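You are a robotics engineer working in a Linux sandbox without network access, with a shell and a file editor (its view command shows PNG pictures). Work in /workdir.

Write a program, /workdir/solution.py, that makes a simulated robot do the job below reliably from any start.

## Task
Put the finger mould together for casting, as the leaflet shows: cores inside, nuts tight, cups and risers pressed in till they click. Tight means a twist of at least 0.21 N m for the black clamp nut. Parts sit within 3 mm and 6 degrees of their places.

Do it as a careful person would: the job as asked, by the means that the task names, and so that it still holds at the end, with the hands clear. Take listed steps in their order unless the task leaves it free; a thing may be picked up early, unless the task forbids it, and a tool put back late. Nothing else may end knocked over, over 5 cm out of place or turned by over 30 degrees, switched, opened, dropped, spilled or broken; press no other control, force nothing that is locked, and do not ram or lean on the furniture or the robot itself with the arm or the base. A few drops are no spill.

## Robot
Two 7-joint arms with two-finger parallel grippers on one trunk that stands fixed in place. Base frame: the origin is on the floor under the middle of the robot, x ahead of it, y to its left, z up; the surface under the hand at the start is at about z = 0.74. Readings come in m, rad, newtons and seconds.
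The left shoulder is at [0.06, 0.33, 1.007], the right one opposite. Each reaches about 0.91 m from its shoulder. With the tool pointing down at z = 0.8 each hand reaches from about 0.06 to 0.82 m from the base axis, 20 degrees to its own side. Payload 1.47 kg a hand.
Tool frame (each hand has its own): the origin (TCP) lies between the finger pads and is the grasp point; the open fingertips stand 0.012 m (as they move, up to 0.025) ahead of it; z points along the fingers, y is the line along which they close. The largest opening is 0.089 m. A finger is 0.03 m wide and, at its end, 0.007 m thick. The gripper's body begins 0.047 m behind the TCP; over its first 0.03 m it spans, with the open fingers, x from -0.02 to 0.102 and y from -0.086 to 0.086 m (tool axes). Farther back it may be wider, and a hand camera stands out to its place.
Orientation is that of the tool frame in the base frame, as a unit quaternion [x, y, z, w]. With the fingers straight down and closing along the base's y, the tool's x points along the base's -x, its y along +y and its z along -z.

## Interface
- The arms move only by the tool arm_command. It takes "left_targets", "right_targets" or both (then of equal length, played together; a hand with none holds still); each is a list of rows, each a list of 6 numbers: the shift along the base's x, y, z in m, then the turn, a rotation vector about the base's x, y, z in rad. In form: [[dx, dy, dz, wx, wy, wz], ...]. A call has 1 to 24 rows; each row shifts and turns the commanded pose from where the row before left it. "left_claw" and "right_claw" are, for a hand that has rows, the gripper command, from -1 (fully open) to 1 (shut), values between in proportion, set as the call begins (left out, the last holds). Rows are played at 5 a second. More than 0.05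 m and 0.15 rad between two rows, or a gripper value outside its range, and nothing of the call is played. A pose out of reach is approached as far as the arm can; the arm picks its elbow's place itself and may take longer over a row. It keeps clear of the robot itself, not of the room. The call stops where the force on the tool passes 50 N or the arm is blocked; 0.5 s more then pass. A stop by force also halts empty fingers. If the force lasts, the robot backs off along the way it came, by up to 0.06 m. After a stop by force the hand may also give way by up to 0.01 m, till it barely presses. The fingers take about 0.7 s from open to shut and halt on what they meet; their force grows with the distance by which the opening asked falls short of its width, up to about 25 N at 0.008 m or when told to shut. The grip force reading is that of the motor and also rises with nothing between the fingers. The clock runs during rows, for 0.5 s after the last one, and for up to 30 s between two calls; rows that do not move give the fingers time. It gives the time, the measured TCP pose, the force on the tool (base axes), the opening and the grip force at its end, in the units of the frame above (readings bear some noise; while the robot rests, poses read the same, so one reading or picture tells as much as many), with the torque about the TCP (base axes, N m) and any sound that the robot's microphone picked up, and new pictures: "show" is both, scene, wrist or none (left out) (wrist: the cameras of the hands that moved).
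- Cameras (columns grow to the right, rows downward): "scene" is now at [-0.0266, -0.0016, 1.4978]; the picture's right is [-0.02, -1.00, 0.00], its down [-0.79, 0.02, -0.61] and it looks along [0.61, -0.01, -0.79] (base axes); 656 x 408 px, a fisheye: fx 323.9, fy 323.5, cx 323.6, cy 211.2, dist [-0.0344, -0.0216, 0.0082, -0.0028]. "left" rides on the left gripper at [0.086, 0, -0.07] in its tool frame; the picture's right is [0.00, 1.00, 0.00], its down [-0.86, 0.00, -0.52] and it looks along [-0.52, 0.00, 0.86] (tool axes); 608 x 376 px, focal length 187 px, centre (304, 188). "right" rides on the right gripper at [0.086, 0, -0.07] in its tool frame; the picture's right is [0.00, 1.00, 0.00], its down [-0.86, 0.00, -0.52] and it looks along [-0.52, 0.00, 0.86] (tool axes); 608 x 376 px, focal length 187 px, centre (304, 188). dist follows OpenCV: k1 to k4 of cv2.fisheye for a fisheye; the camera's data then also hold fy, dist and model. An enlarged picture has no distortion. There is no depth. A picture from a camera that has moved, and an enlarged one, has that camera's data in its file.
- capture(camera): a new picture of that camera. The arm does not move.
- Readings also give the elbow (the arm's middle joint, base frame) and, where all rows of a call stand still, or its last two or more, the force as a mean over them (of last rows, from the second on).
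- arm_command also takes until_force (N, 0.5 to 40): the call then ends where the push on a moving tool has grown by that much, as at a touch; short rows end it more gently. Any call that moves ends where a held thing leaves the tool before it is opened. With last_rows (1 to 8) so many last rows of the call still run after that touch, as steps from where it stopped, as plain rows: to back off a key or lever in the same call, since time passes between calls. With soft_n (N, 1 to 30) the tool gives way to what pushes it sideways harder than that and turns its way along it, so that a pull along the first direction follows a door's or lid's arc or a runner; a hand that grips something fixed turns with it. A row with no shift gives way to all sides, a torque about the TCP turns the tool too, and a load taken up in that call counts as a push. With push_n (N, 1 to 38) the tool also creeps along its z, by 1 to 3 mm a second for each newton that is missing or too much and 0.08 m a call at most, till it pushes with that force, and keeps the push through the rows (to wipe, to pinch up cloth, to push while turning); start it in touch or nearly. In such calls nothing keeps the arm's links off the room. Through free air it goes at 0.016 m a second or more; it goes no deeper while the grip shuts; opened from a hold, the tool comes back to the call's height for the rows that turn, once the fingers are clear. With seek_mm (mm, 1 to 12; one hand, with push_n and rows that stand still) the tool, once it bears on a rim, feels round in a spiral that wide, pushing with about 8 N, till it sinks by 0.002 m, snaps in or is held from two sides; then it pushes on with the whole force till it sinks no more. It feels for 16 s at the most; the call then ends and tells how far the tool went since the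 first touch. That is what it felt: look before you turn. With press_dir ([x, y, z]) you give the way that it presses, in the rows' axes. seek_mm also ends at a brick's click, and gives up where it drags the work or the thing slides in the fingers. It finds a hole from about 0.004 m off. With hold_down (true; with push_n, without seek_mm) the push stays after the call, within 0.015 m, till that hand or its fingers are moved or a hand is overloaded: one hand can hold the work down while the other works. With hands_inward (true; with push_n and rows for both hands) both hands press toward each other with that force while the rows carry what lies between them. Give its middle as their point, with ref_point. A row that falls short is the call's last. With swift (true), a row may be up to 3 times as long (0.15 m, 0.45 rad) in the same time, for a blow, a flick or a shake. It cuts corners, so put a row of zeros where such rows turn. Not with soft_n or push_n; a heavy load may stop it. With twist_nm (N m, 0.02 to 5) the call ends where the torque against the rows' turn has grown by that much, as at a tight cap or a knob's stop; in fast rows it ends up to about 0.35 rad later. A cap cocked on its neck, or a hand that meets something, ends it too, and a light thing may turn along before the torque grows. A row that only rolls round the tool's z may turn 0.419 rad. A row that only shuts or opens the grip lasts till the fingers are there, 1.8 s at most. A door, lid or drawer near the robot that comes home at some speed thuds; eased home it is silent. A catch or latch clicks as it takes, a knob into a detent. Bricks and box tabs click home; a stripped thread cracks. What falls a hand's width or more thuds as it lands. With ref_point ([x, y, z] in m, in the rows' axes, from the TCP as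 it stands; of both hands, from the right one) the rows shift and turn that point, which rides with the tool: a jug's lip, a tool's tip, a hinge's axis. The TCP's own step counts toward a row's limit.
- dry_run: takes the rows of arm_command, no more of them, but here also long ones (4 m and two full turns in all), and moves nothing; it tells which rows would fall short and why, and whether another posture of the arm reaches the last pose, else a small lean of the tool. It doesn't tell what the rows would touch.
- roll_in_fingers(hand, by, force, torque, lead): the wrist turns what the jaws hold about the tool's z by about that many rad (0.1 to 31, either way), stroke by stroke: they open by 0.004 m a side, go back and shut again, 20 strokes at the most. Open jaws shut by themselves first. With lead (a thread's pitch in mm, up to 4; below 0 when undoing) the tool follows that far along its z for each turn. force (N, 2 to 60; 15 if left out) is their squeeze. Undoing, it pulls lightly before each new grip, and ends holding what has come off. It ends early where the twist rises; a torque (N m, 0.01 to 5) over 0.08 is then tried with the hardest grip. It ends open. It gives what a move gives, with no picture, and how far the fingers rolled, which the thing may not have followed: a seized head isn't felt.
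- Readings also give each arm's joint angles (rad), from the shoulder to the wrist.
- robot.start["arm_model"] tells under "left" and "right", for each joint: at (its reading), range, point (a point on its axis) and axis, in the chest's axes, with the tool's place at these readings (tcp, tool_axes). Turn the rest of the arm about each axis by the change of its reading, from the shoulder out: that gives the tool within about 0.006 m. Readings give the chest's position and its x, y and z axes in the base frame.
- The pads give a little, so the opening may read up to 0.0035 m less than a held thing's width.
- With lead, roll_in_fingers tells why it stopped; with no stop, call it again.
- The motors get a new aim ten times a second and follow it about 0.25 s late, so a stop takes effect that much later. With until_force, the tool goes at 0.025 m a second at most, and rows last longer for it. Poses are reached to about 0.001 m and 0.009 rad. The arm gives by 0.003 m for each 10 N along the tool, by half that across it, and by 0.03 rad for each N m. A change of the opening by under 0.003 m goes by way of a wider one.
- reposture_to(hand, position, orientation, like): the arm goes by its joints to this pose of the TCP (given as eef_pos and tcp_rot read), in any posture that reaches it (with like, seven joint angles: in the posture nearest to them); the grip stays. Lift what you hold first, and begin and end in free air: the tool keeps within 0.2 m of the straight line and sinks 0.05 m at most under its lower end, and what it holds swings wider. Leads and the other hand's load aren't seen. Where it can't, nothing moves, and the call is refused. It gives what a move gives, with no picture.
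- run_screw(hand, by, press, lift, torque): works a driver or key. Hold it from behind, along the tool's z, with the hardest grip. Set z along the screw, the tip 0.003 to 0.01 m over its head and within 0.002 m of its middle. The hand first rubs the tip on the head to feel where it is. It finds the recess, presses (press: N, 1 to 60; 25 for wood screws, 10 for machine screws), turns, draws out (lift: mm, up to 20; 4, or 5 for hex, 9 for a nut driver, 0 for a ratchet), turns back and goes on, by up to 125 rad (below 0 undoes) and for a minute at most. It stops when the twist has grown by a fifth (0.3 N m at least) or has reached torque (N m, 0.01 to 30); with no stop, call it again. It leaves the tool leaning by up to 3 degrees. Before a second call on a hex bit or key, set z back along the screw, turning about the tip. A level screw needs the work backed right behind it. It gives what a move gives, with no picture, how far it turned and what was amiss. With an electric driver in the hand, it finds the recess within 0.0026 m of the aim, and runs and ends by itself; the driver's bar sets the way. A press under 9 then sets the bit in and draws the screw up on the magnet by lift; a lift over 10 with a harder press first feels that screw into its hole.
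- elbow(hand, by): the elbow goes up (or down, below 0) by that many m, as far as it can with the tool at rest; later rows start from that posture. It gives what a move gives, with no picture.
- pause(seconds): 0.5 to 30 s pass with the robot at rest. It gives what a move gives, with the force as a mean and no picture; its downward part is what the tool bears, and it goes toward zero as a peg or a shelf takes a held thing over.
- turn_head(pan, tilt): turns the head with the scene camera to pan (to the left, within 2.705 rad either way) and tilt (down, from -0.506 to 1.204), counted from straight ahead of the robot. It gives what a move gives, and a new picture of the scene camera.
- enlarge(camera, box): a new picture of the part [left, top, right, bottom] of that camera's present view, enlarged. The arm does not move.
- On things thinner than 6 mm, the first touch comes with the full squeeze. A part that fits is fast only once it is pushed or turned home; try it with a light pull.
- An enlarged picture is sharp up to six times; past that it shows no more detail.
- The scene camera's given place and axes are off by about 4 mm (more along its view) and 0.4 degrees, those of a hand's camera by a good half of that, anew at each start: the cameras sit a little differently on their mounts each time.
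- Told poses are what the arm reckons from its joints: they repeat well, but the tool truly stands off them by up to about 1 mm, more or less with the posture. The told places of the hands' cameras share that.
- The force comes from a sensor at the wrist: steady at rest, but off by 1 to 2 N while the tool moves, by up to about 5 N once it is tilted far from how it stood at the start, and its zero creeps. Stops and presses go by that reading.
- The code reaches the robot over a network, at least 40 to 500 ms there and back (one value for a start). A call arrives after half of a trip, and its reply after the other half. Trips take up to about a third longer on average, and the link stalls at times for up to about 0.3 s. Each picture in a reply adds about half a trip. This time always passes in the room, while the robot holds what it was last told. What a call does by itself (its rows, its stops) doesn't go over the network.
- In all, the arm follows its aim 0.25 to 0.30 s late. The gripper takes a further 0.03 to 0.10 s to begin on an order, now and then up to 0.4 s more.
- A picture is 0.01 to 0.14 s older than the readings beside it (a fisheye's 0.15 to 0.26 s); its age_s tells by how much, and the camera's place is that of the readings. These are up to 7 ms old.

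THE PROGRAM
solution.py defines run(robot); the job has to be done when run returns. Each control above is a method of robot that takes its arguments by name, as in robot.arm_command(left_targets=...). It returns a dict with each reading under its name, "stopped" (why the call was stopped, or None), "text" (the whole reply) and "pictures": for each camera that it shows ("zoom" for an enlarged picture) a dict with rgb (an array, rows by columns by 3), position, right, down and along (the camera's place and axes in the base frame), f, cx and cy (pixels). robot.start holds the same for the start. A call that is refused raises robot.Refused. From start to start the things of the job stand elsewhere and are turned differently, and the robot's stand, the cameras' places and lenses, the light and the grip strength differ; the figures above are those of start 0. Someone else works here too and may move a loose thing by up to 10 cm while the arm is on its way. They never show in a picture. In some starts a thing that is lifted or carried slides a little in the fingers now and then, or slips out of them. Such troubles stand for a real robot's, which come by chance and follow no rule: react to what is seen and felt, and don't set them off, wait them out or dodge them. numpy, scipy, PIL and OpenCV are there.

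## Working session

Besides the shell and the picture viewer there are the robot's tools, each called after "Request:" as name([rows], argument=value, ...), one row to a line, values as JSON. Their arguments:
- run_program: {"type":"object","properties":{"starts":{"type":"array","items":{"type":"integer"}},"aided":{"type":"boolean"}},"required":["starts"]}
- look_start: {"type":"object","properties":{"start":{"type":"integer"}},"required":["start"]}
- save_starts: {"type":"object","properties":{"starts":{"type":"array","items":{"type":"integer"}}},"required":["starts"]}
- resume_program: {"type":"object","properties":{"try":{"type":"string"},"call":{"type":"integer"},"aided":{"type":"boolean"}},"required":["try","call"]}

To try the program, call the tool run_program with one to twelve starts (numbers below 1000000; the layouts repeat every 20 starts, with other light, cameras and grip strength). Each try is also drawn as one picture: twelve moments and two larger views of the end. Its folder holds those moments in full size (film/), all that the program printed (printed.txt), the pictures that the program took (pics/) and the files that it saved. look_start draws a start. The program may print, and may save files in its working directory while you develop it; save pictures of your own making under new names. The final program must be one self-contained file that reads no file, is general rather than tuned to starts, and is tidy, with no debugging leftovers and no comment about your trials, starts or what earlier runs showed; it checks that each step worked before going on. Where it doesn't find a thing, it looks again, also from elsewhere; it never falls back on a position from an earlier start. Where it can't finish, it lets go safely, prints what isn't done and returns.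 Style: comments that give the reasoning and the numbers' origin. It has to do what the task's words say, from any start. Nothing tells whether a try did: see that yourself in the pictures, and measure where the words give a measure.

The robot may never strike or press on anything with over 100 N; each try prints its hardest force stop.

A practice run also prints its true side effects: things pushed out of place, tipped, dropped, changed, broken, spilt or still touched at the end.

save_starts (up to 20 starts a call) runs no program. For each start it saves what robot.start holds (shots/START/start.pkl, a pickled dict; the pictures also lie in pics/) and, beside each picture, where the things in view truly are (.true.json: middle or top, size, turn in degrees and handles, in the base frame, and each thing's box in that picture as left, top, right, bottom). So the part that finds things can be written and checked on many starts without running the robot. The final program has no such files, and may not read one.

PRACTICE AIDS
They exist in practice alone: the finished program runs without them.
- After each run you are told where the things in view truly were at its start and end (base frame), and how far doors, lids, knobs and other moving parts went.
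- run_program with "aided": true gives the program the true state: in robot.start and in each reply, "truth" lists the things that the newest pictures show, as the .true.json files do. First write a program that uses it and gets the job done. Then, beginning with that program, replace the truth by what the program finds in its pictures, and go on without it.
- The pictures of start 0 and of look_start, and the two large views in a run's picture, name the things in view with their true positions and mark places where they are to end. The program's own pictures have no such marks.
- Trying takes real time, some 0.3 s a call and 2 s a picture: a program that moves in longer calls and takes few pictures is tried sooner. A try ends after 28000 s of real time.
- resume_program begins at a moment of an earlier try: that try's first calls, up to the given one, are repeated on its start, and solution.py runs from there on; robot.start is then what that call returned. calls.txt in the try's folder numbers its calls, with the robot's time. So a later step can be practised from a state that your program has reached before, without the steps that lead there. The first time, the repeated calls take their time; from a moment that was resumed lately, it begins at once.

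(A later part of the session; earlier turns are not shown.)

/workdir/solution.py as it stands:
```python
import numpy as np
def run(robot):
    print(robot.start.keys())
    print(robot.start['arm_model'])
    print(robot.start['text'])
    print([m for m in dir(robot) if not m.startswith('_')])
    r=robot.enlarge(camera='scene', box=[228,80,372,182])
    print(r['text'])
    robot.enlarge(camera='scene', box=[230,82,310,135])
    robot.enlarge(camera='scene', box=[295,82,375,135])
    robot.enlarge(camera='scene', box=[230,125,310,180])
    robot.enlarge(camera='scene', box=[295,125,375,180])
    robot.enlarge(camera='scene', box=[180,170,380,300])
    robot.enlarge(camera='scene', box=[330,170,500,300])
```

View /workdir/runs/002_start0/film.png

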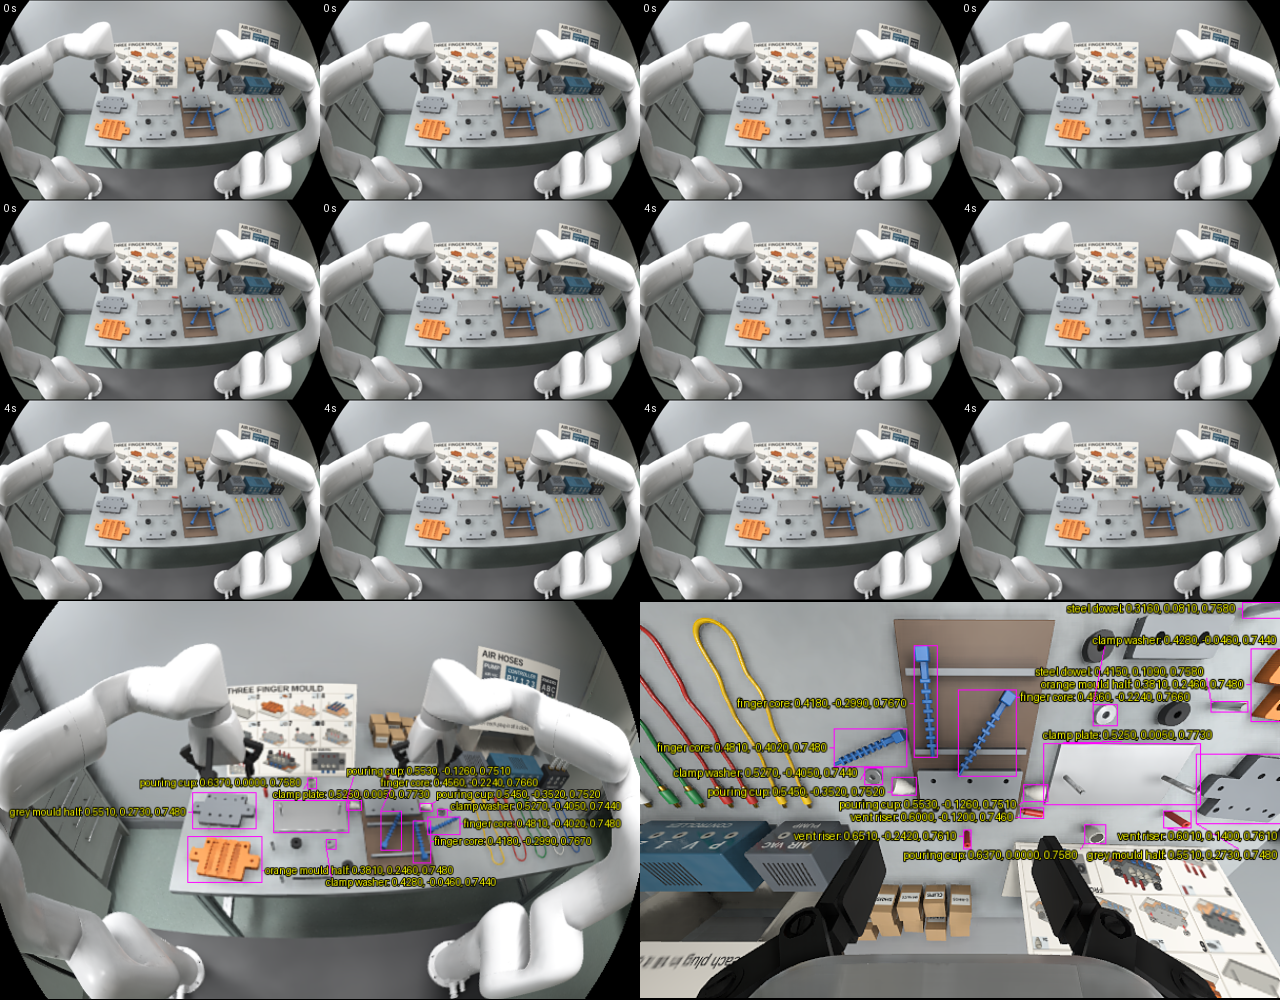

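View /workdir/runs/002_start0/pics/001_zoom.png

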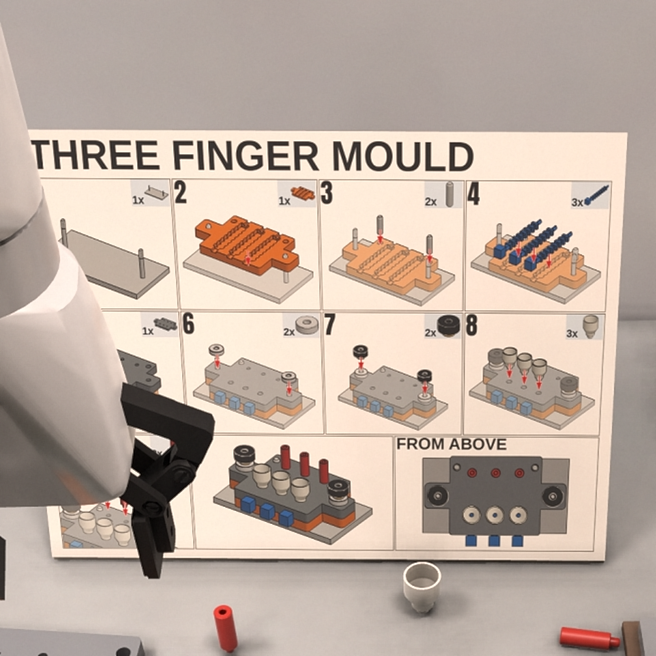

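View /workdir/runs/002_start0/pics/006_zoom.png

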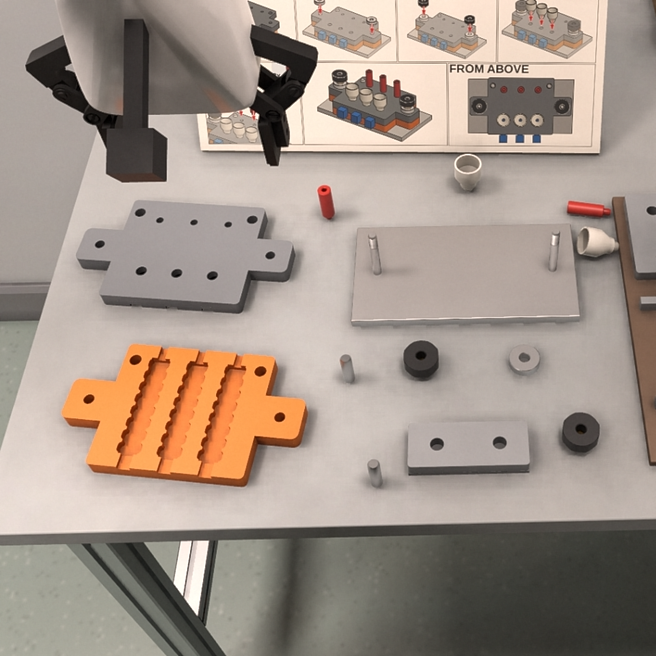

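View /workdir/runs/002_start0/pics/007_zoom.png

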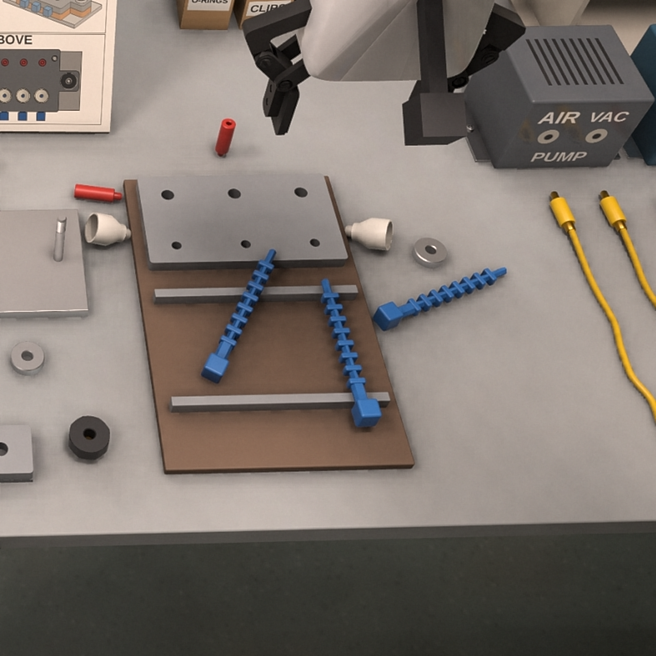

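```bash
cd /workdir; python3 - <<'EOF'
import json,glob
from PIL import Image
for s in range(20):
    seen={}
    for c in ['scene','left','right']:
        for t in json.load(open(f'shots/{s}/pics/000_{c}.true.json'))['things']:
            seen[(t['name'],tuple(t['centre']))]=t
    print('---',s)
    line=''
    for k in sorted(seen):
        t=seen[k]
        line+=f"{t['name'].split()[-1] if 'half' not in t['name'] else t['name'].split()[0]}({t['centre'][0]:.3f},{t['centre'][1]:.3f},{t['centre'][2]:.3f} y{t['yaw']:.0f} t{t['tilt']}) "
    print(line)
for g in range(2):
    im=Image.new('RGB',(1500,1280))
    for i in range(10):
        s=g*10+i
        a=Image.open(f'shots/{s}/pics/000_scene.png').crop((140,130,540,320)).resize((500,238),Image.LANCZOS)
        im.paste(a,((i%3)*500,(i//3)*240))
    im.crop((0,0,1500,960)).save(f'pics/ov{g}.png')
EOF
```

```text
--- 0
plate(0.525,0.005,0.773 y-90 t0) washer(0.428,-0.046,0.744 y-143 t0) washer(0.527,-0.405,0.744 y-173 t0) core(0.418,-0.299,0.767 y-88 t0) core(0.456,-0.224,0.766 y-121 t7) core(0.481,-0.402,0.748 y-158 t1) grey(0.551,0.273,0.748 y-96 t0) orange(0.381,0.246,0.748 y-97 t0) cup(0.545,-0.352,0.752 y-34 t69) cup(0.553,-0.126,0.751 y-167 t68) cup(0.637,0.000,0.758 y-18 t0) dowel(0.316,0.081,0.758 y-54 t0) dowel(0.415,0.109,0.758 y147 t0) riser(0.600,-0.120,0.746 y-11 t90) riser(0.601,0.140,0.761 y0 t0) riser(0.651,-0.242,0.761 y-28 t0) 
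--- 1
plate(0.483,0.109,0.773 y-89 t0) washer(0.261,0.001,0.744 y-90 t0) washer(0.375,-0.003,0.744 y143 t0) core(0.353,-0.310,0.752 y-16 t3) core(0.497,-0.182,0.768 y98 t0) core(0.631,-0.185,0.748 y-16 t1) grey(0.507,0.356,0.748 y-110 t0) orange(0.334,0.331,0.748 y-89 t0) cup(0.341,-0.054,0.758 y94 t0) cup(0.507,-0.298,0.758 y-40 t0) cup(0.573,-0.004,0.758 y21 t0) dowel(0.371,0.046,0.758 y-161 t0) dowel(0.596,0.171,0.758 y35 t0) riser(0.245,0.031,0.746 y47 t90) riser(0.319,0.159,0.761 y-44 t0) riser(0.580,-0.228,0.761 y-117 t0) 
--- 2
nut(0.518,0.054,0.750 y21 t0) plate(0.427,0.054,0.773 y-90 t0) washer(0.219,-0.033,0.744 y-68 t0) washer(0.310,0.077,0.744 y-173 t0) core(0.313,-0.019,0.748 y148 t1) core(0.319,-0.245,0.767 y-90 t0) core(0.319,-0.135,0.767 y-90 t0) grey(0.538,0.366,0.748 y14 t0) orange(0.327,0.338,0.748 y90 t0) cup(0.244,-0.174,0.767 y146 t0) cup(0.276,-0.296,0.758 y-59 t0) cup(0.442,-0.318,0.758 y-128 t0) dowel(0.405,0.197,0.758 y-24 t0) dowel(0.539,0.185,0.758 y-119 t0) riser(0.397,-0.297,0.761 y-155 t0) riser(0.525,-0.262,0.761 y-14 t0) 
--- 3
plate(0.525,0.155,0.773 y-90 t0) washer(0.437,0.074,0.744 y109 t0) washer(0.619,0.294,0.744 y154 t0) core(0.378,-0.008,0.766 y43 t10) core(0.410,-0.081,0.767 y-87 t0) core(0.477,-0.223,0.748 y114 t1) grey(0.593,0.447,0.748 y-4 t0) orange(0.378,0.382,0.748 y-82 t0) cup(0.626,-0.064,0.751 y-85 t69) cup(0.632,0.105,0.758 y22 t0) cup(0.665,-0.179,0.758 y-44 t0) dowel(0.340,0.197,0.762 y-95 t0) dowel(0.387,0.089,0.758 y178 t0) riser(0.609,-0.242,0.761 y-37 t0) riser(0.664,-0.031,0.746 y-51 t90) riser(0.668,-0.102,0.761 y10 t0) 
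--- 4
plate(0.525,0.055,0.773 y-90 t0) washer(0.394,-0.341,0.744 y2 t0) washer(0.423,0.016,0.744 y-180 t0) core(0.441,0.203,0.748 y-5 t1) core(0.456,-0.178,0.766 y-77 t7) core(0.565,-0.144,0.768 y160 t0) grey(0.568,0.330,0.748 y-88 t0) orange(0.360,0.279,0.748 y-89 t0) cup(0.446,-0.120,0.767 y-16 t0) cup(0.449,-0.320,0.758 y18 t0) cup(0.659,-0.246,0.758 y109 t0) dowel(0.632,-0.002,0.758 y-38 t0) dowel(0.641,0.089,0.758 y-179 t0) riser(0.540,-0.307,0.746 y2 t90) riser(0.634,-0.168,0.761 y-118 t0) riser(0.637,0.117,0.761 y-4 t0) 
--- 5
plate(0.480,0.045,0.773 y-90 t0) washer(0.303,0.153,0.744 y-151 t0) washer(0.601,0.130,0.744 y109 t0) core(0.330,-0.158,0.768 y91 t9) core(0.369,-0.245,0.767 y-90 t0) core(0.543,-0.216,0.768 y152 t0) grey(0.526,0.302,0.748 y113 t0) orange(0.348,0.305,0.748 y-89 t0) cup(0.314,-0.030,0.758 y-172 t0) cup(0.453,-0.318,0.758 y1 t0) cup(0.617,-0.276,0.758 y-58 t0) dowel(0.342,0.160,0.758 y-93 t0) dowel(0.350,0.117,0.758 y-31 t0) riser(0.268,-0.118,0.761 y-174 t0) riser(0.356,-0.049,0.761 y74 t0) riser(0.599,0.066,0.761 y38 t0) 
--- 6
plate(0.475,0.155,0.773 y-90 t0) washer(0.284,0.258,0.744 y-86 t0) washer(0.359,0.106,0.744 y152 t0) core(0.329,0.268,0.757 y-82 t90) core(0.382,-0.249,0.748 y113 t1) core(0.411,-0.139,0.764 y27 t26) grey(0.512,0.403,0.748 y-107 t0) orange(0.328,0.411,0.748 y-84 t0) cup(0.393,0.106,0.758 y3 t0) cup(0.492,-0.245,0.758 y-94 t0) cup(0.572,-0.156,0.758 y-3 t0) dowel(0.359,0.148,0.758 y-59 t0) dowel(0.390,0.045,0.758 y155 t0) riser(0.350,0.007,0.761 y72 t0) riser(0.423,-0.018,0.770 y-4 t0) riser(0.581,0.063,0.761 y-61 t0) 
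--- 7
plate(0.425,0.055,0.773 y-90 t0) washer(0.304,0.090,0.744 y152 t0) washer(0.331,0.021,0.744 y53 t0) core(0.310,-0.072,0.754 y-150 t5) core(0.319,-0.245,0.767 y-90 t0) core(0.319,-0.190,0.767 y-90 t0) grey(0.463,0.296,0.748 y-75 t0) orange(0.301,0.309,0.748 y-93 t0) cup(0.514,0.013,0.758 y99 t0) cup(0.537,-0.233,0.758 y-58 t0) cup(0.563,-0.291,0.758 y179 t0) dowel(0.347,0.066,0.758 y27 t0) dowel(0.552,-0.064,0.758 y-86 t0) riser(0.326,-0.305,0.761 y56 t0) riser(0.388,-0.335,0.761 y175 t0) riser(0.550,0.039,0.761 y-60 t0) 
--- 8
plate(0.425,0.055,0.773 y-90 t0) washer(0.236,0.145,0.744 y-120 t0) washer(0.525,0.079,0.744 y17 t0) core(0.301,-0.074,0.754 y-7 t7) core(0.302,0.072,0.748 y10 t1) core(0.475,-0.227,0.768 y4 t0) grey(0.477,0.291,0.748 y102 t0) orange(0.279,0.319,0.748 y-77 t0) cup(0.539,-0.155,0.758 y-114 t0) cup(0.540,-0.285,0.758 y-121 t0) cup(0.543,-0.202,0.758 y-176 t0) dowel(0.233,-0.052,0.758 y20 t0) dowel(0.532,0.147,0.758 y68 t0) riser(0.347,-0.110,0.755 y-90 t90) riser(0.387,-0.337,0.761 y-42 t0) riser(0.509,0.047,0.746 y150 t90) 
--- 9
nut(0.416,0.091,0.750 y-163 t0) plate(0.451,-0.023,0.773 y179 t0) washer(0.265,0.160,0.744 y-102 t0) washer(0.438,-0.331,0.744 y-94 t0) core(0.292,-0.334,0.752 y-146 t7) core(0.309,0.093,0.748 y-128 t1) core(0.319,-0.135,0.767 y-90 t0) grey(0.449,0.273,0.748 y70 t0) orange(0.274,0.308,0.748 y-90 t0) cup(0.324,-0.174,0.767 y-26 t0) cup(0.411,-0.309,0.758 y57 t0) cup(0.507,-0.296,0.758 y-33 t0) dowel(0.317,0.148,0.758 y-23 t0) riser(0.323,-0.044,0.761 y128 t0) riser(0.533,0.061,0.761 y28 t0) riser(0.535,-0.112,0.761 y-59 t0) 
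--- 10
plate(0.525,0.105,0.773 y-90 t0) washer(0.343,0.002,0.744 y-119 t0) washer(0.422,0.165,0.744 y33 t0) core(0.337,-0.027,0.757 y3 t1) core(0.346,-0.226,0.756 y180 t2) core(0.515,-0.158,0.768 y-95 t0) grey(0.583,0.360,0.748 y-91 t0) orange(0.384,0.371,0.748 y-94 t0) cup(0.543,-0.296,0.758 y-44 t0) cup(0.613,-0.233,0.767 y165 t0) cup(0.680,-0.195,0.758 y-176 t0) dowel(0.600,0.202,0.758 y179 t0) dowel(0.626,0.196,0.758 y-173 t0) riser(0.408,0.125,0.761 y-140 t0) riser(0.446,-0.267,0.761 y101 t0) riser(0.668,-0.242,0.761 y-20 t0) 
--- 11
nut(0.319,0.110,0.750 y-14 t0) plate(0.429,0.031,0.773 y-92 t0) washer(0.224,0.105,0.744 y-81 t0) washer(0.276,-0.090,0.744 y138 t0) core(0.257,-0.117,0.752 y140 t90) core(0.433,-0.116,0.747 y-2 t90) core(0.490,-0.386,0.758 y12 t8) grey(0.471,0.280,0.748 y-88 t0) orange(0.285,0.255,0.748 y-90 t0) cup(0.337,-0.330,0.767 y35 t0) cup(0.532,-0.069,0.758 y147 t0) cup(0.557,-0.313,0.758 y-141 t0) dowel(0.302,0.030,0.758 y-29 t0) riser(0.234,-0.286,0.755 y86 t90) riser(0.445,-0.370,0.761 y120 t0) riser(0.551,0.068,0.761 y125 t0) 
--- 12
plate(0.475,0.105,0.773 y-90 t0) washer(0.355,0.129,0.744 y112 t0) washer(0.460,-0.268,0.744 y153 t0) core(0.359,-0.186,0.767 y-90 t0) core(0.359,-0.131,0.767 y-90 t0) core(0.366,0.032,0.748 y5 t1) grey(0.460,0.371,0.748 y-91 t0) orange(0.319,0.359,0.748 y-91 t0) cup(0.323,-0.270,0.758 y36 t0) cup(0.385,-0.078,0.767 y-126 t0) cup(0.527,-0.246,0.758 y-144 t0) dowel(0.258,0.003,0.758 y-177 t0) dowel(0.567,0.115,0.758 y115 t0) riser(0.329,0.059,0.746 y95 t90) riser(0.557,-0.296,0.761 y139 t0) riser(0.584,-0.052,0.746 y-72 t90) 
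--- 13
plate(0.519,0.177,0.773 y-93 t0) washer(0.374,0.174,0.744 y-25 t0) washer(0.388,0.079,0.744 y15 t0) core(0.311,-0.026,0.768 y122 t0) core(0.337,-0.175,0.759 y-161 t16) core(0.457,-0.228,0.767 y-17 t0) grey(0.519,0.427,0.748 y-88 t0) orange(0.338,0.424,0.748 y-91 t0) cup(0.336,0.082,0.758 y-144 t0) cup(0.582,-0.031,0.752 y-4 t69) cup(0.591,-0.176,0.758 y57 t0) dowel(0.419,0.130,0.758 y-156 t0) dowel(0.515,0.050,0.745 y38 t90) riser(0.302,0.217,0.761 y-97 t0) riser(0.441,-0.015,0.770 y-100 t0) riser(0.557,-0.241,0.761 y89 t0) 
--- 14
plate(0.525,0.105,0.773 y-90 t0) washer(0.366,0.222,0.744 y0 t0) washer(0.430,0.023,0.744 y-42 t0) core(0.401,-0.106,0.767 y-93 t0) core(0.407,-0.240,0.756 y105 t90) core(0.544,-0.292,0.747 y164 t90) grey(0.557,0.348,0.748 y-101 t0) orange(0.364,0.376,0.748 y-91 t0) cup(0.445,-0.049,0.752 y-27 t68) cup(0.619,0.084,0.758 y-37 t0) cup(0.684,-0.199,0.758 y-117 t0) dowel(0.310,0.206,0.758 y-9 t0) dowel(0.433,0.195,0.758 y2 t0) riser(0.352,0.003,0.761 y-124 t0) riser(0.390,-0.016,0.761 y45 t0) riser(0.624,0.037,0.761 y-59 t0) 
--- 15
plate(0.525,0.205,0.773 y-90 t0) washer(0.350,0.312,0.744 y-88 t0) washer(0.383,0.076,0.744 y-100 t0) core(0.407,-0.243,0.748 y-144 t1) core(0.563,-0.223,0.758 y13 t8) core(0.640,-0.185,0.748 y-4 t1) grey(0.569,0.515,0.748 y71 t0) orange(0.395,0.456,0.748 y-94 t0) cup(0.342,-0.114,0.767 y19 t0) cup(0.634,0.162,0.758 y10 t0) cup(0.681,-0.042,0.758 y48 t0) dowel(0.397,0.153,0.758 y62 t0) dowel(0.638,0.072,0.758 y2 t0) riser(0.332,0.098,0.761 y149 t0) riser(0.379,0.117,0.761 y-150 t0) riser(0.608,0.253,0.761 y-67 t0) 
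--- 16
plate(0.575,0.155,0.773 y-90 t0) washer(0.382,0.044,0.744 y-88 t0) washer(0.670,0.055,0.744 y157 t0) core(0.493,-0.108,0.764 y-141 t5) core(0.559,-0.252,0.747 y-138 t90) core(0.564,0.017,0.748 y-87 t1) grey(0.623,0.412,0.748 y-92 t0) orange(0.425,0.396,0.748 y-81 t0) cup(0.386,-0.207,0.758 y-159 t0) cup(0.411,-0.145,0.767 y-16 t0) cup(0.683,-0.032,0.758 y167 t0) dowel(0.421,0.239,0.758 y58 t0) dowel(0.694,0.108,0.758 y164 t0) riser(0.454,0.078,0.761 y136 t0) riser(0.657,0.206,0.761 y82 t0) riser(0.669,-0.219,0.761 y171 t0) 
--- 17
plate(0.418,0.102,0.773 y-88 t0) washer(0.228,0.023,0.744 y-79 t0) washer(0.266,0.211,0.744 y-83 t0) core(0.319,-0.029,0.748 y-90 t1) core(0.386,-0.153,0.768 y-156 t0) core(0.416,-0.294,0.748 y131 t1) grey(0.450,0.371,0.748 y-96 t0) orange(0.295,0.353,0.748 y-82 t0) cup(0.255,0.049,0.758 y-6 t0) cup(0.300,0.135,0.758 y139 t0) cup(0.535,-0.216,0.751 y-149 t69) dowel(0.292,0.095,0.758 y176 t0) dowel(0.308,0.183,0.758 y44 t0) riser(0.398,0.238,0.761 y50 t0) riser(0.510,0.001,0.761 y109 t0) riser(0.542,-0.159,0.761 y158 t0) 
--- 18
plate(0.470,0.071,0.773 y-85 t0) washer(0.576,0.029,0.744 y-108 t0) washer(0.589,0.256,0.744 y29 t0) core(0.359,-0.352,0.748 y132 t1) core(0.369,-0.245,0.767 y-90 t0) core(0.394,-0.176,0.765 y-120 t6) grey(0.482,0.325,0.748 y-89 t0) orange(0.337,0.317,0.748 y-84 t0) cup(0.305,-0.044,0.758 y139 t0) cup(0.533,-0.066,0.752 y-20 t69) cup(0.574,-0.255,0.758 y-23 t0) dowel(0.358,0.092,0.758 y48 t0) dowel(0.379,0.062,0.758 y-153 t0) riser(0.373,-0.073,0.761 y173 t0) riser(0.496,-0.342,0.761 y-142 t0) riser(0.555,-0.325,0.761 y25 t0) 
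--- 19
plate(0.475,0.155,0.773 y-90 t0) washer(0.324,0.290,0.744 y-126 t0) washer(0.353,0.036,0.744 y-78 t0) core(0.306,0.279,0.757 y-178 t9) core(0.312,-0.124,0.768 y93 t8) core(0.390,-0.247,0.752 y-166 t6) grey(0.505,0.417,0.748 y-87 t0) orange(0.306,0.427,0.748 y-90 t0) cup(0.322,-0.206,0.758 y-15 t0) cup(0.374,0.147,0.758 y20 t0) cup(0.587,-0.099,0.758 y64 t0) dowel(0.400,0.347,0.758 y-165 t0) dowel(0.577,0.145,0.758 y112 t0) riser(0.269,0.068,0.761 y-118 t0) riser(0.578,-0.013,0.761 y155 t0) riser(0.602,-0.147,0.761 y98 t0) 
```

View /workdir/pics/ov0.png

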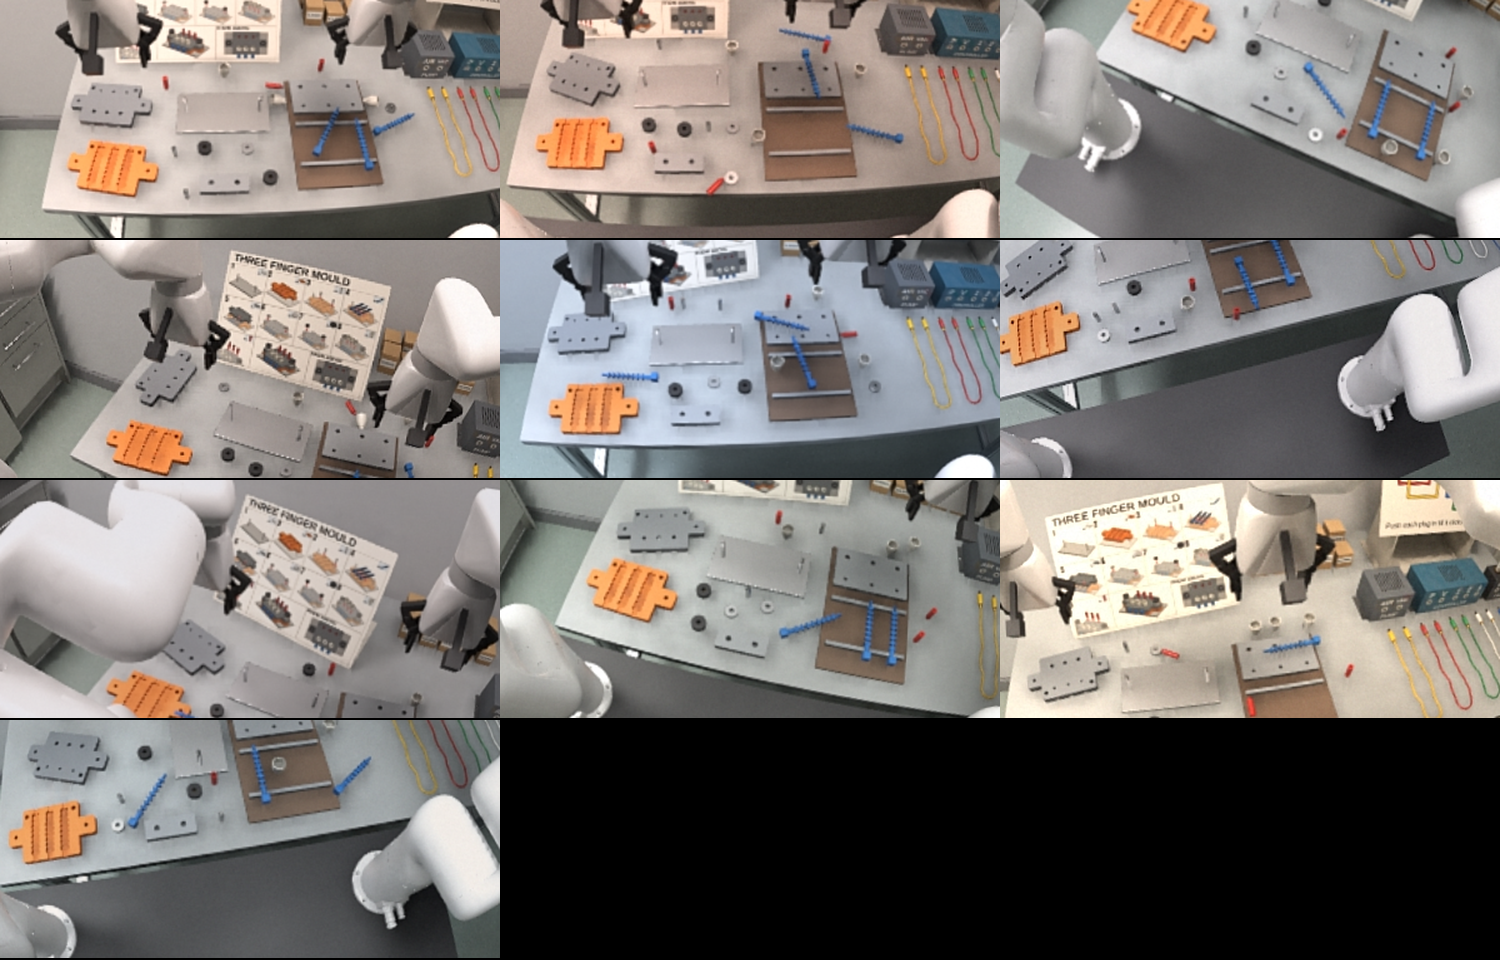

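View /workdir/pics/ov1.png

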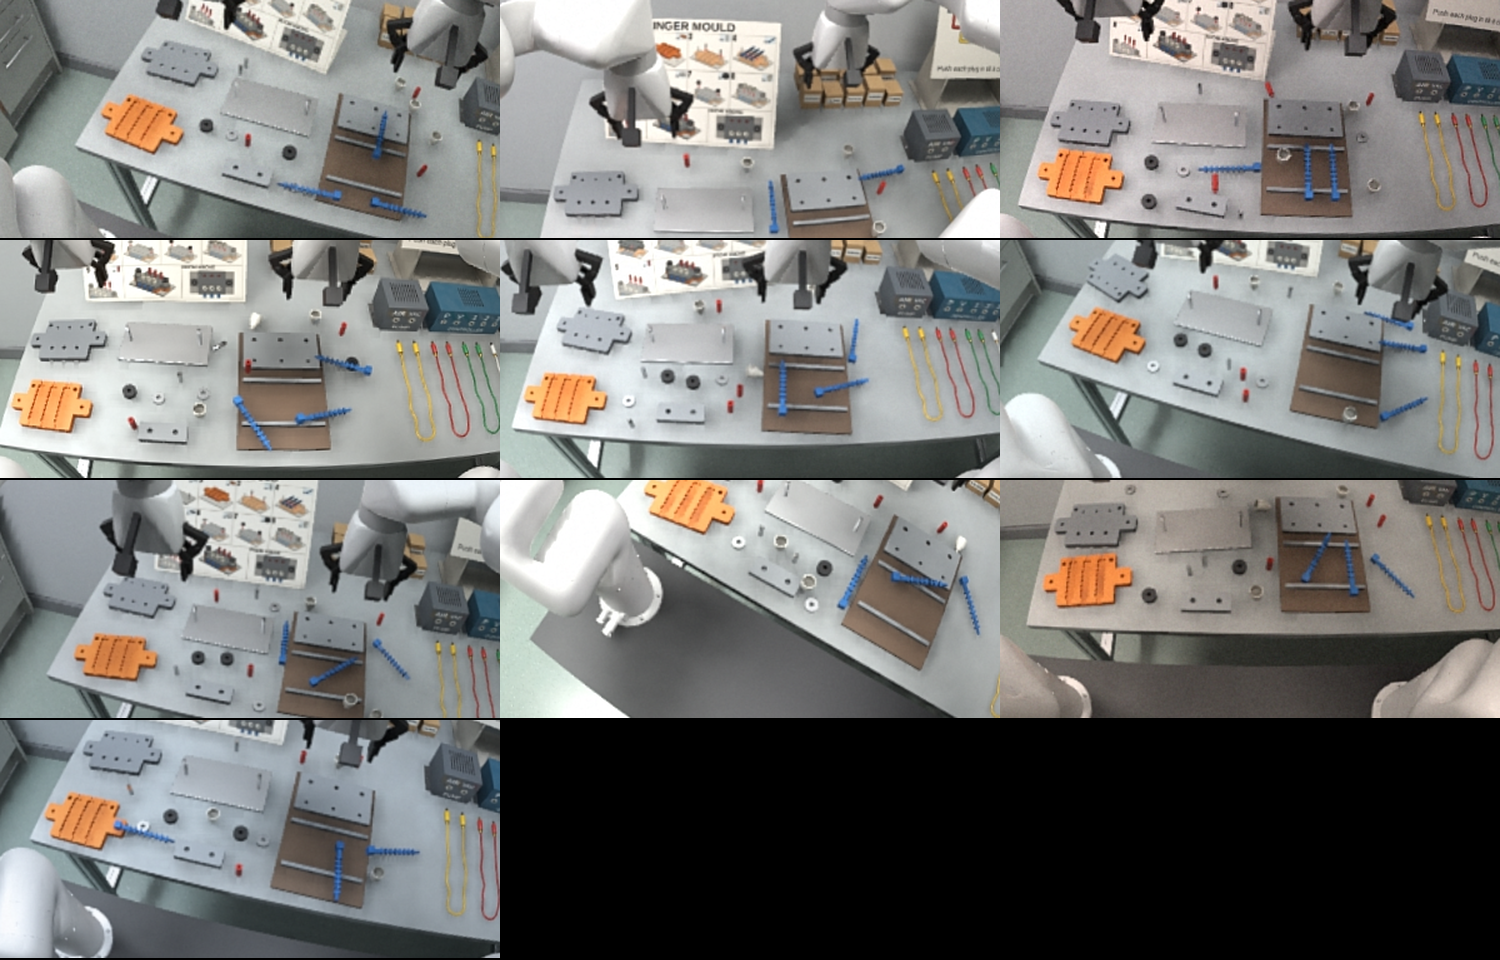

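```bash
mkdir -p /workdir/dev; cd /workdir; cat > dev/base0.py <<'EOF'
import numpy as np, time, pickle
from scipy.spatial.transform import Rotation as Rot
DOWN=np.diag([-1.,1,-1])
def rz(a): return Rot.from_rotvec([0,0,a]).as_matrix()
def ry(a): return Rot.from_rotvec([0,a,0]).as_matrix()
def rx(a): return Rot.from_rotvec([a,0,0]).as_matrix()
class B:
    def __init__(s,robot):
        s.r=robot; s.last=robot.start; s.log=[]
    def pose(s,h): return np.array(s.last[h+'_eef_pos']), Rot.from_quat(s.last[h+'_tcp_rot']).as_matrix()
    def cmd(s,**k):
        t=time.time(); s.last=s.r.arm_command(**k)
        if s.last['stopped']: print('STOP',s.last['stopped'])
        return s.last
    def rows(s,h,p,R,step=0.045,rstep=0.14,n=None):
        p0,R0=s.pose(h); d=np.array(p)-p0; w=Rot.from_matrix(R@R0.T).as_rotvec()
        n=n or max(1,int(np.ceil(max(np.linalg.norm(d)/step,np.linalg.norm(w)/rstep))))
        return [list(map(float,np.r_[d,w]/n))]*n
    def go(s,h,p,R,step=0.045,claw=None,**k):
        rows=s.rows(h,p,R,step)
        while rows:
            kk=dict(k); kk[h+'_targets']=rows[:24]
            if claw is not None: kk[h+'_claw']=claw
            r=s.cmd(**kk); rows=rows[24:]
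            if r['stopped']: break
        return r
    def claw(s,h,c,n=4): return s.cmd(**{h+'_targets':[[0]*6]*n,h+'_claw':c})
    def zoom(s,h,P,half,tag=''):
        p,R=s.pose(h); c=p+R@[0.086,0,-0.07]; A=R@np.array([[0,1,0],[-.856,0,-.517],[-.517,0,.856]]).T
        q=(np.array(P)-c)@A; u=304+187.1*q[0]/q[2]; v=188+187.1*q[1]/q[2]
        box=[int(max(0,u-half)),int(max(0,v-half)),int(min(608,u+half)),int(min(376,v+half))]
        r=s.r.enlarge(camera=h,box=box); pic=r['pictures']['zoom']
        s.log.append(dict(tag=tag,hand=h,p=p,R=R,box=box,pic=pic,truth=r.get('truth'),opening=s.last[h+'_opening']))
        return r
    def view(s,h,P,R,dist,half,tag='',up=0.3):
        # target along a ray "up" rad above the optical axis
        a=np.arctan2(.517,.856)-up
        ray=R@np.array([-np.sin(a),0,np.cos(a)])
        c=np.array(P)-ray*dist; p=c-R@[0.086,0,-0.07]
        s.go(h,p,R); s.cmd(**{h+'_targets':[[0]*6]*2})
        print(tag,np.round(s.pose(h)[0]-p,4),np.round(Rot.from_matrix(s.pose(h)[1]@R.T).as_rotvec(),4))
        return s.zoom(h,P,half,tag)
    def save(s,name='log.pkl'): pickle.dump(s.log,open(name,'wb'))
EOF
cat dev/base0.py > solution.py; cat >> solution.py <<'EOF'
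def run(robot):
    b=B(robot); t0=time.time()
    b.go('right',[0.35,-0.45,1.05],DOWN)
    L='left'
    b.view(L,[0.381,0.246,0.756],DOWN,0.25,90,'orange',up=0.543)
    b.view(L,[0.381,0.246,0.756],DOWN,0.2,70,'orange',up=0.1)
    b.view(L,[0.551,0.273,0.756],DOWN,0.25,90,'grey',up=0.543)
    b.view(L,[0.551,0.273,0.756],DOWN@ry(-0.5),0.22,80,'grey',up=0.1)
    b.view(L,[0.525,0.005,0.75],DOWN,0.26,90,'plate',up=0.543)
    b.view(L,[0.525,0.09,0.78],DOWN@ry(-0.6),0.2,45,'stud',up=0.1)
    b.view(L,[0.415,0.109,0.758],DOWN@ry(-0.6),0.2,30,'dowel',up=0.1)
    b.view(L,[0.42,0.0,0.75],DOWN@ry(-0.6),0.22,60,'nutwasher',up=0.1)
    b.view(L,[0.637,0.0,0.758],DOWN@ry(-0.6),0.22,30,'cup',up=0.1)
    b.go(L,[0.35,0.45,1.05],DOWN)
    H='right'
    b.view(H,[0.418,-0.299,0.767],DOWN,0.18,75,'core',up=0.543)
    b.view(H,[0.481,-0.402,0.748],DOWN@ry(-0.5),0.2,70,'core',up=0.1)
    b.view(H,[0.553,-0.126,0.751],DOWN,0.18,30,'cuplying',up=0.543)
    b.view(H,[0.6,-0.12,0.746],DOWN,0.18,30,'riserlying',up=0.543)
    b.view(H,[0.47,-0.24,0.75],DOWN,0.3,110,'rack',up=0.45)
    r=robot.capture(camera='right')
    print(r['text']); print(r.keys()); print(r['truth'][:2])
    print(b.last['text'])
    b.save(); print(time.time()-t0)
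EOF
```

```text
(no output)
```

Request:
run_program(starts=[0], aided=true)

```text
start 0: the program ran to its end; ended at 64 s after 45 calls; force stops 0; side effects: none; picture: runs/003_start0/film.png
truly, at the start (base frame, m): clamp plate middle [0.525, 0.005, 0.773], turned -90.0 degrees; orange mould half middle [0.381, 0.246, 0.748], turned -97.0 degrees; grey mould half middle [0.551, 0.273, 0.748], turned -96.0 degrees; finger core middle [0.418, -0.299, 0.767], turned -88.0 degrees; finger core middle [0.456, -0.224, 0.766], turned -121.0 degrees; finger core middle [0.481, -0.402, 0.748], turned -158.0 degrees; steel dowel middle [0.415, 0.109, 0.758], turned 147.0 degrees; clamp washer middle [0.428, -0.046, 0.744], turned -143.0 degrees; steel dowel middle [0.316, 0.081, 0.758], turned -54.0 degrees; clamp washer middle [0.527, -0.405, 0.744], turned -173.0 degrees; pouring cup middle [0.553, -0.126, 0.751], turned -167.0 degrees; vent riser middle [0.601, 0.14, 0.761], turned 0.0 degrees; pouring cup middle [0.637, 0.0, 0.758], turned -18.0 degrees; vent riser middle [0.651, -0.242, 0.761], turned -28.0 degrees; pouring cup middle [0.545, -0.352, 0.752], turned -34.0 degrees; vent riser middle [0.6, -0.12, 0.746], turned -11.0 degrees
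truly, at the end (base frame, m): clamp plate middle [0.525, 0.005, 0.773], turned -90.0 degrees; orange mould half middle [0.381, 0.246, 0.748], turned -97.0 degrees; grey mould half middle [0.551, 0.273, 0.748], turned -96.0 degrees; finger core middle [0.418, -0.299, 0.767], turned -88.0 degrees; finger core middle [0.456, -0.224, 0.766], turned -121.0 degrees; finger core middle [0.481, -0.402, 0.748], turned -158.0 degrees; steel dowel middle [0.415, 0.109, 0.758], turned 147.0 degrees; clamp washer middle [0.428, -0.046, 0.744], turned -143.0 degrees; steel dowel middle [0.316, 0.081, 0.758], turned -54.0 degrees; clamp washer middle [0.527, -0.405, 0.744], turned -173.0 degrees; pouring cup middle [0.553, -0.126, 0.751], turned -167.0 degrees; vent riser middle [0.601, 0.14, 0.761], turned 0.0 degrees; pouring cup middle [0.637, 0.0, 0.758], turned -18.0 degrees; vent riser middle [0.651, -0.242, 0.761], turned -28.0 degrees; pouring cup middle [0.545, -0.352, 0.752], turned -34.0 degrees; vent riser middle [0.6, -0.12, 0.746], turned -11.0 degrees
orange [-0.0006  0.0006 -0.0005] [0. 0. 0.]
orange [ 0.0007 -0.0001  0.0006] [0. 0. 0.]
grey [-0.0008  0.0001 -0.0007] [0. 0. 0.]
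grey [ 0.0009 -0.0002 -0.0002] [ 0.0005  0.0008 -0.0019]
plate [ 0.0002 -0.0005  0.    ] [0.    0.002 0.   ]
stud [-0.0001  0.0006 -0.0004] [ 0.    -0.003  0.   ]
dowel [0.     0.0002 0.0003] [ 0.     -0.0011  0.    ]
nutwasher [-0.0004 -0.0008 -0.0001] [ 0.     -0.0011  0.    ]
cup [0.0005 0.0009 0.0003] [0.0019 0.0052 0.0006]
core [-0.0001 -0.0001  0.0003] [0. 0. 0.]
core [ 0.0001 -0.0001 -0.0003] [-0.0024  0.0028  0.0014]
cuplying [0.0003 0.0002 0.0003] [ 0.    -0.002 -0.002]
riserlying [-0.0004 -0.0003 -0.0003] [ 0.    -0.002 -0.002]
rack [0.0006 0.0006 0.    ] [-0.002  0.002  0.006]
taken
dict_keys(['stopped', 'text', 'taken', 'truth', 'pictures'])
[{'name': 'clamp plate', 'centre': [0.525, 0.005, 0.773], 'size': [0.21, 0.11, 0.066], 'yaw': -90.0, 'tilt': 0, 'foot_top_z': [0.74, 0.806]}, {'name': 'orange mould half', 'centre': [0.381, 0.246, 0.748], 'size': [0.204, 0.116, 0.016], 'yaw': -97.0, 'tilt': 0, 'foot_top_z': [0.74, 0.756]}]
time_s: 62.3
left_eef_pos: [0.3505, 0.4502, 1.0507]
left_tcp_rot: [-0.003, 1.0, 0.0, 0.001]
left_contact_force: [0.3, -0.5, 0.2]
left_mean force: [0.15, -0.46, 0.02]
left_moment: [0.07, 0.05, 0.0]
left_opening: 0.0888
left_gripper_force: 0.0
left_joint angles: [0.59, -0.798, -0.674, 2.288, -0.463, 1.531, -3.037]
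left_elbow: [-0.0719, 0.458, 1.2409]
right_eef_pos: [0.5286, -0.2394, 0.9787]
right_tcp_rot: [-0.003, 1.0, -0.001, -0.001]
right_contact_force: [-0.4, 0.3, 0.6]
right_mean force: [-0.21, 0.32, 0.39]
right_moment: [-0.05, -0.06, 0.01]
right_opening: 0.0888
right_gripper_force: 0.1
right_joint angles: [1.899, -0.278, -1.593, 1.974, -0.302, 1.18, -2.724]
right_elbow: [0.1361, -0.39, 1.2881]
right joints allow a turn about the tool's z of: [5.934, -0.873]
chest position: [-0.0, 0.0002, 1.0071]
chest axes: [[1.0, 0.0, 0.0], [0.0, 1.0, 0.0], [0.0, 0.0, 1.0]]
head pan, tilt: [-0.021, 0.916]
67.89603447914124
```

```bash
cd /workdir; ls runs/003*/ runs/003*/pics; cat runs/003*/printed.txt | head -30
```

```text
runs/003_start0/:
calls.txt
film
film.png
log.pkl
pics
printed.txt
solution.py

runs/003_start0/pics:
000_left.json
000_left.png
000_right.json
000_right.png
000_scene.json
000_scene.png
004_zoom.json
004_zoom.png
008_zoom.json
008_zoom.png
012_zoom.json
012_zoom.png
015_zoom.json
015_zoom.png
019_zoom.json
019_zoom.png
023_zoom.json
023_zoom.png
026_zoom.json
026_zoom.png
030_zoom.json
030_zoom.png
034_zoom.json
034_zoom.png
039_zoom.json
039_zoom.png
043_zoom.json
043_zoom.png
047_zoom.json
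047_zoom.png
050_zoom.json
050_zoom.png
054_zoom.json
054_zoom.png
055_right.json
055_right.png
orange [-0.0006  0.0006 -0.0005] [0. 0. 0.]
orange [ 0.0007 -0.0001  0.0006] [0. 0. 0.]
grey [-0.0008  0.0001 -0.0007] [0. 0. 0.]
grey [ 0.0009 -0.0002 -0.0002] [ 0.0005  0.0008 -0.0019]
plate [ 0.0002 -0.0005  0.    ] [0.    0.002 0.   ]
stud [-0.0001  0.0006 -0.0004] [ 0.    -0.003  0.   ]
dowel [0.     0.0002 0.0003] [ 0.     -0.0011  0.    ]
nutwasher [-0.0004 -0.0008 -0.0001] [ 0.     -0.0011  0.    ]
cup [0.0005 0.0009 0.0003] [0.0019 0.0052 0.0006]
core [-0.0001 -0.0001  0.0003] [0. 0. 0.]
core [ 0.0001 -0.0001 -0.0003] [-0.0024  0.0028  0.0014]
cuplying [0.0003 0.0002 0.0003] [ 0.    -0.002 -0.002]
riserlying [-0.0004 -0.0003 -0.0003] [ 0.    -0.002 -0.002]
rack [0.0006 0.0006 0.    ] [-0.002  0.002  0.006]
taken
dict_keys(['stopped', 'text', 'taken', 'truth', 'pictures'])
[{'name': 'clamp plate', 'centre': [0.525, 0.005, 0.773], 'size': [0.21, 0.11, 0.066], 'yaw': -90.0, 'tilt': 0, 'foot_top_z': [0.74, 0.806]}, {'name': 'orange mould half', 'centre': [0.381, 0.246, 0.748], 'size': [0.204, 0.116, 0.016], 'yaw': -97.0, 'tilt': 0, 'foot_top_z': [0.74, 0.756]}]
time_s: 62.3
left_eef_pos: [0.3505, 0.4502, 1.0507]
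left_tcp_rot: [-0.003, 1.0, 0.0, 0.001]
left_contact_force: [0.3, -0.5, 0.2]
left_mean force: [0.15, -0.46, 0.02]
left_moment: [0.07, 0.05, 0.0]
left_opening: 0.0888
left_gripper_force: 0.0
left_joint angles: [0.59, -0.798, -0.674, 2.288, -0.463, 1.531, -3.037]
left_elbow: [-0.0719, 0.458, 1.2409]
right_eef_pos: [0.5286, -0.2394, 0.9787]
right_tcp_rot: [-0.003, 1.0, -0.001, -0.001]
right_contact_force: [-0.4, 0.3, 0.6]
```

```bash
cd /workdir; cat > dev/sheet.py <<'EOF'
import sys
from PIL import Image, ImageDraw
def sheet(files,out,cols=3,size=500):
    ims=[Image.open(f).convert('RGB') if isinstance(f,str) else Image.fromarray(f) for f in files]
    rows=(len(ims)+cols-1)//cols
    hs=max(int(i.height*size/max(i.size)) for i in ims)
    S=Image.new('RGB',(cols*size,rows*hs))
    for k,i in enumerate(ims):
        s=size/max(i.size); i=i.resize((int(i.width*s),int(i.height*s)),Image.LANCZOS)
        if isinstance(files[k],str): ImageDraw.Draw(i).text((3,3),files[k].split('/')[-1],fill=(255,0,255))
        S.paste(i,((k%cols)*size,(k//cols)*hs))
    S.save(out)
if __name__=='__main__':
    sheet(sys.argv[4:],sys.argv[1],int(sys.argv[2]),int(sys.argv[3]))
EOF
P=runs/003_start0/pics; python3 dev/sheet.py pics/a.png 2 608 $P/004_zoom.png $P/008_zoom.png $P/012_zoom.png $P/015_zoom.png; python3 dev/sheet.py pics/b.png 3 500 $P/019_zoom.png $P/023_zoom.png $P/026_zoom.png $P/030_zoom.png $P/034_zoom.png $P/054_zoom.png;  python3 dev/sheet.py pics/c.png 2 608 $P/039_zoom.png $P/043_zoom.png $P/047_zoom.png $P/050_zoom.png; cat $P/004_zoom.json
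```

```text
{"position": [0.3809, 0.247, 1.0052], "right": [0.0011, 1.0, 0.0023], "down": [0.856, -0.0021, 0.517], "along": [0.517, 0.0015, -0.856], "f": 426.3, "cx": 306.3, "cy": 428.4, "age_s": 0.107}
```

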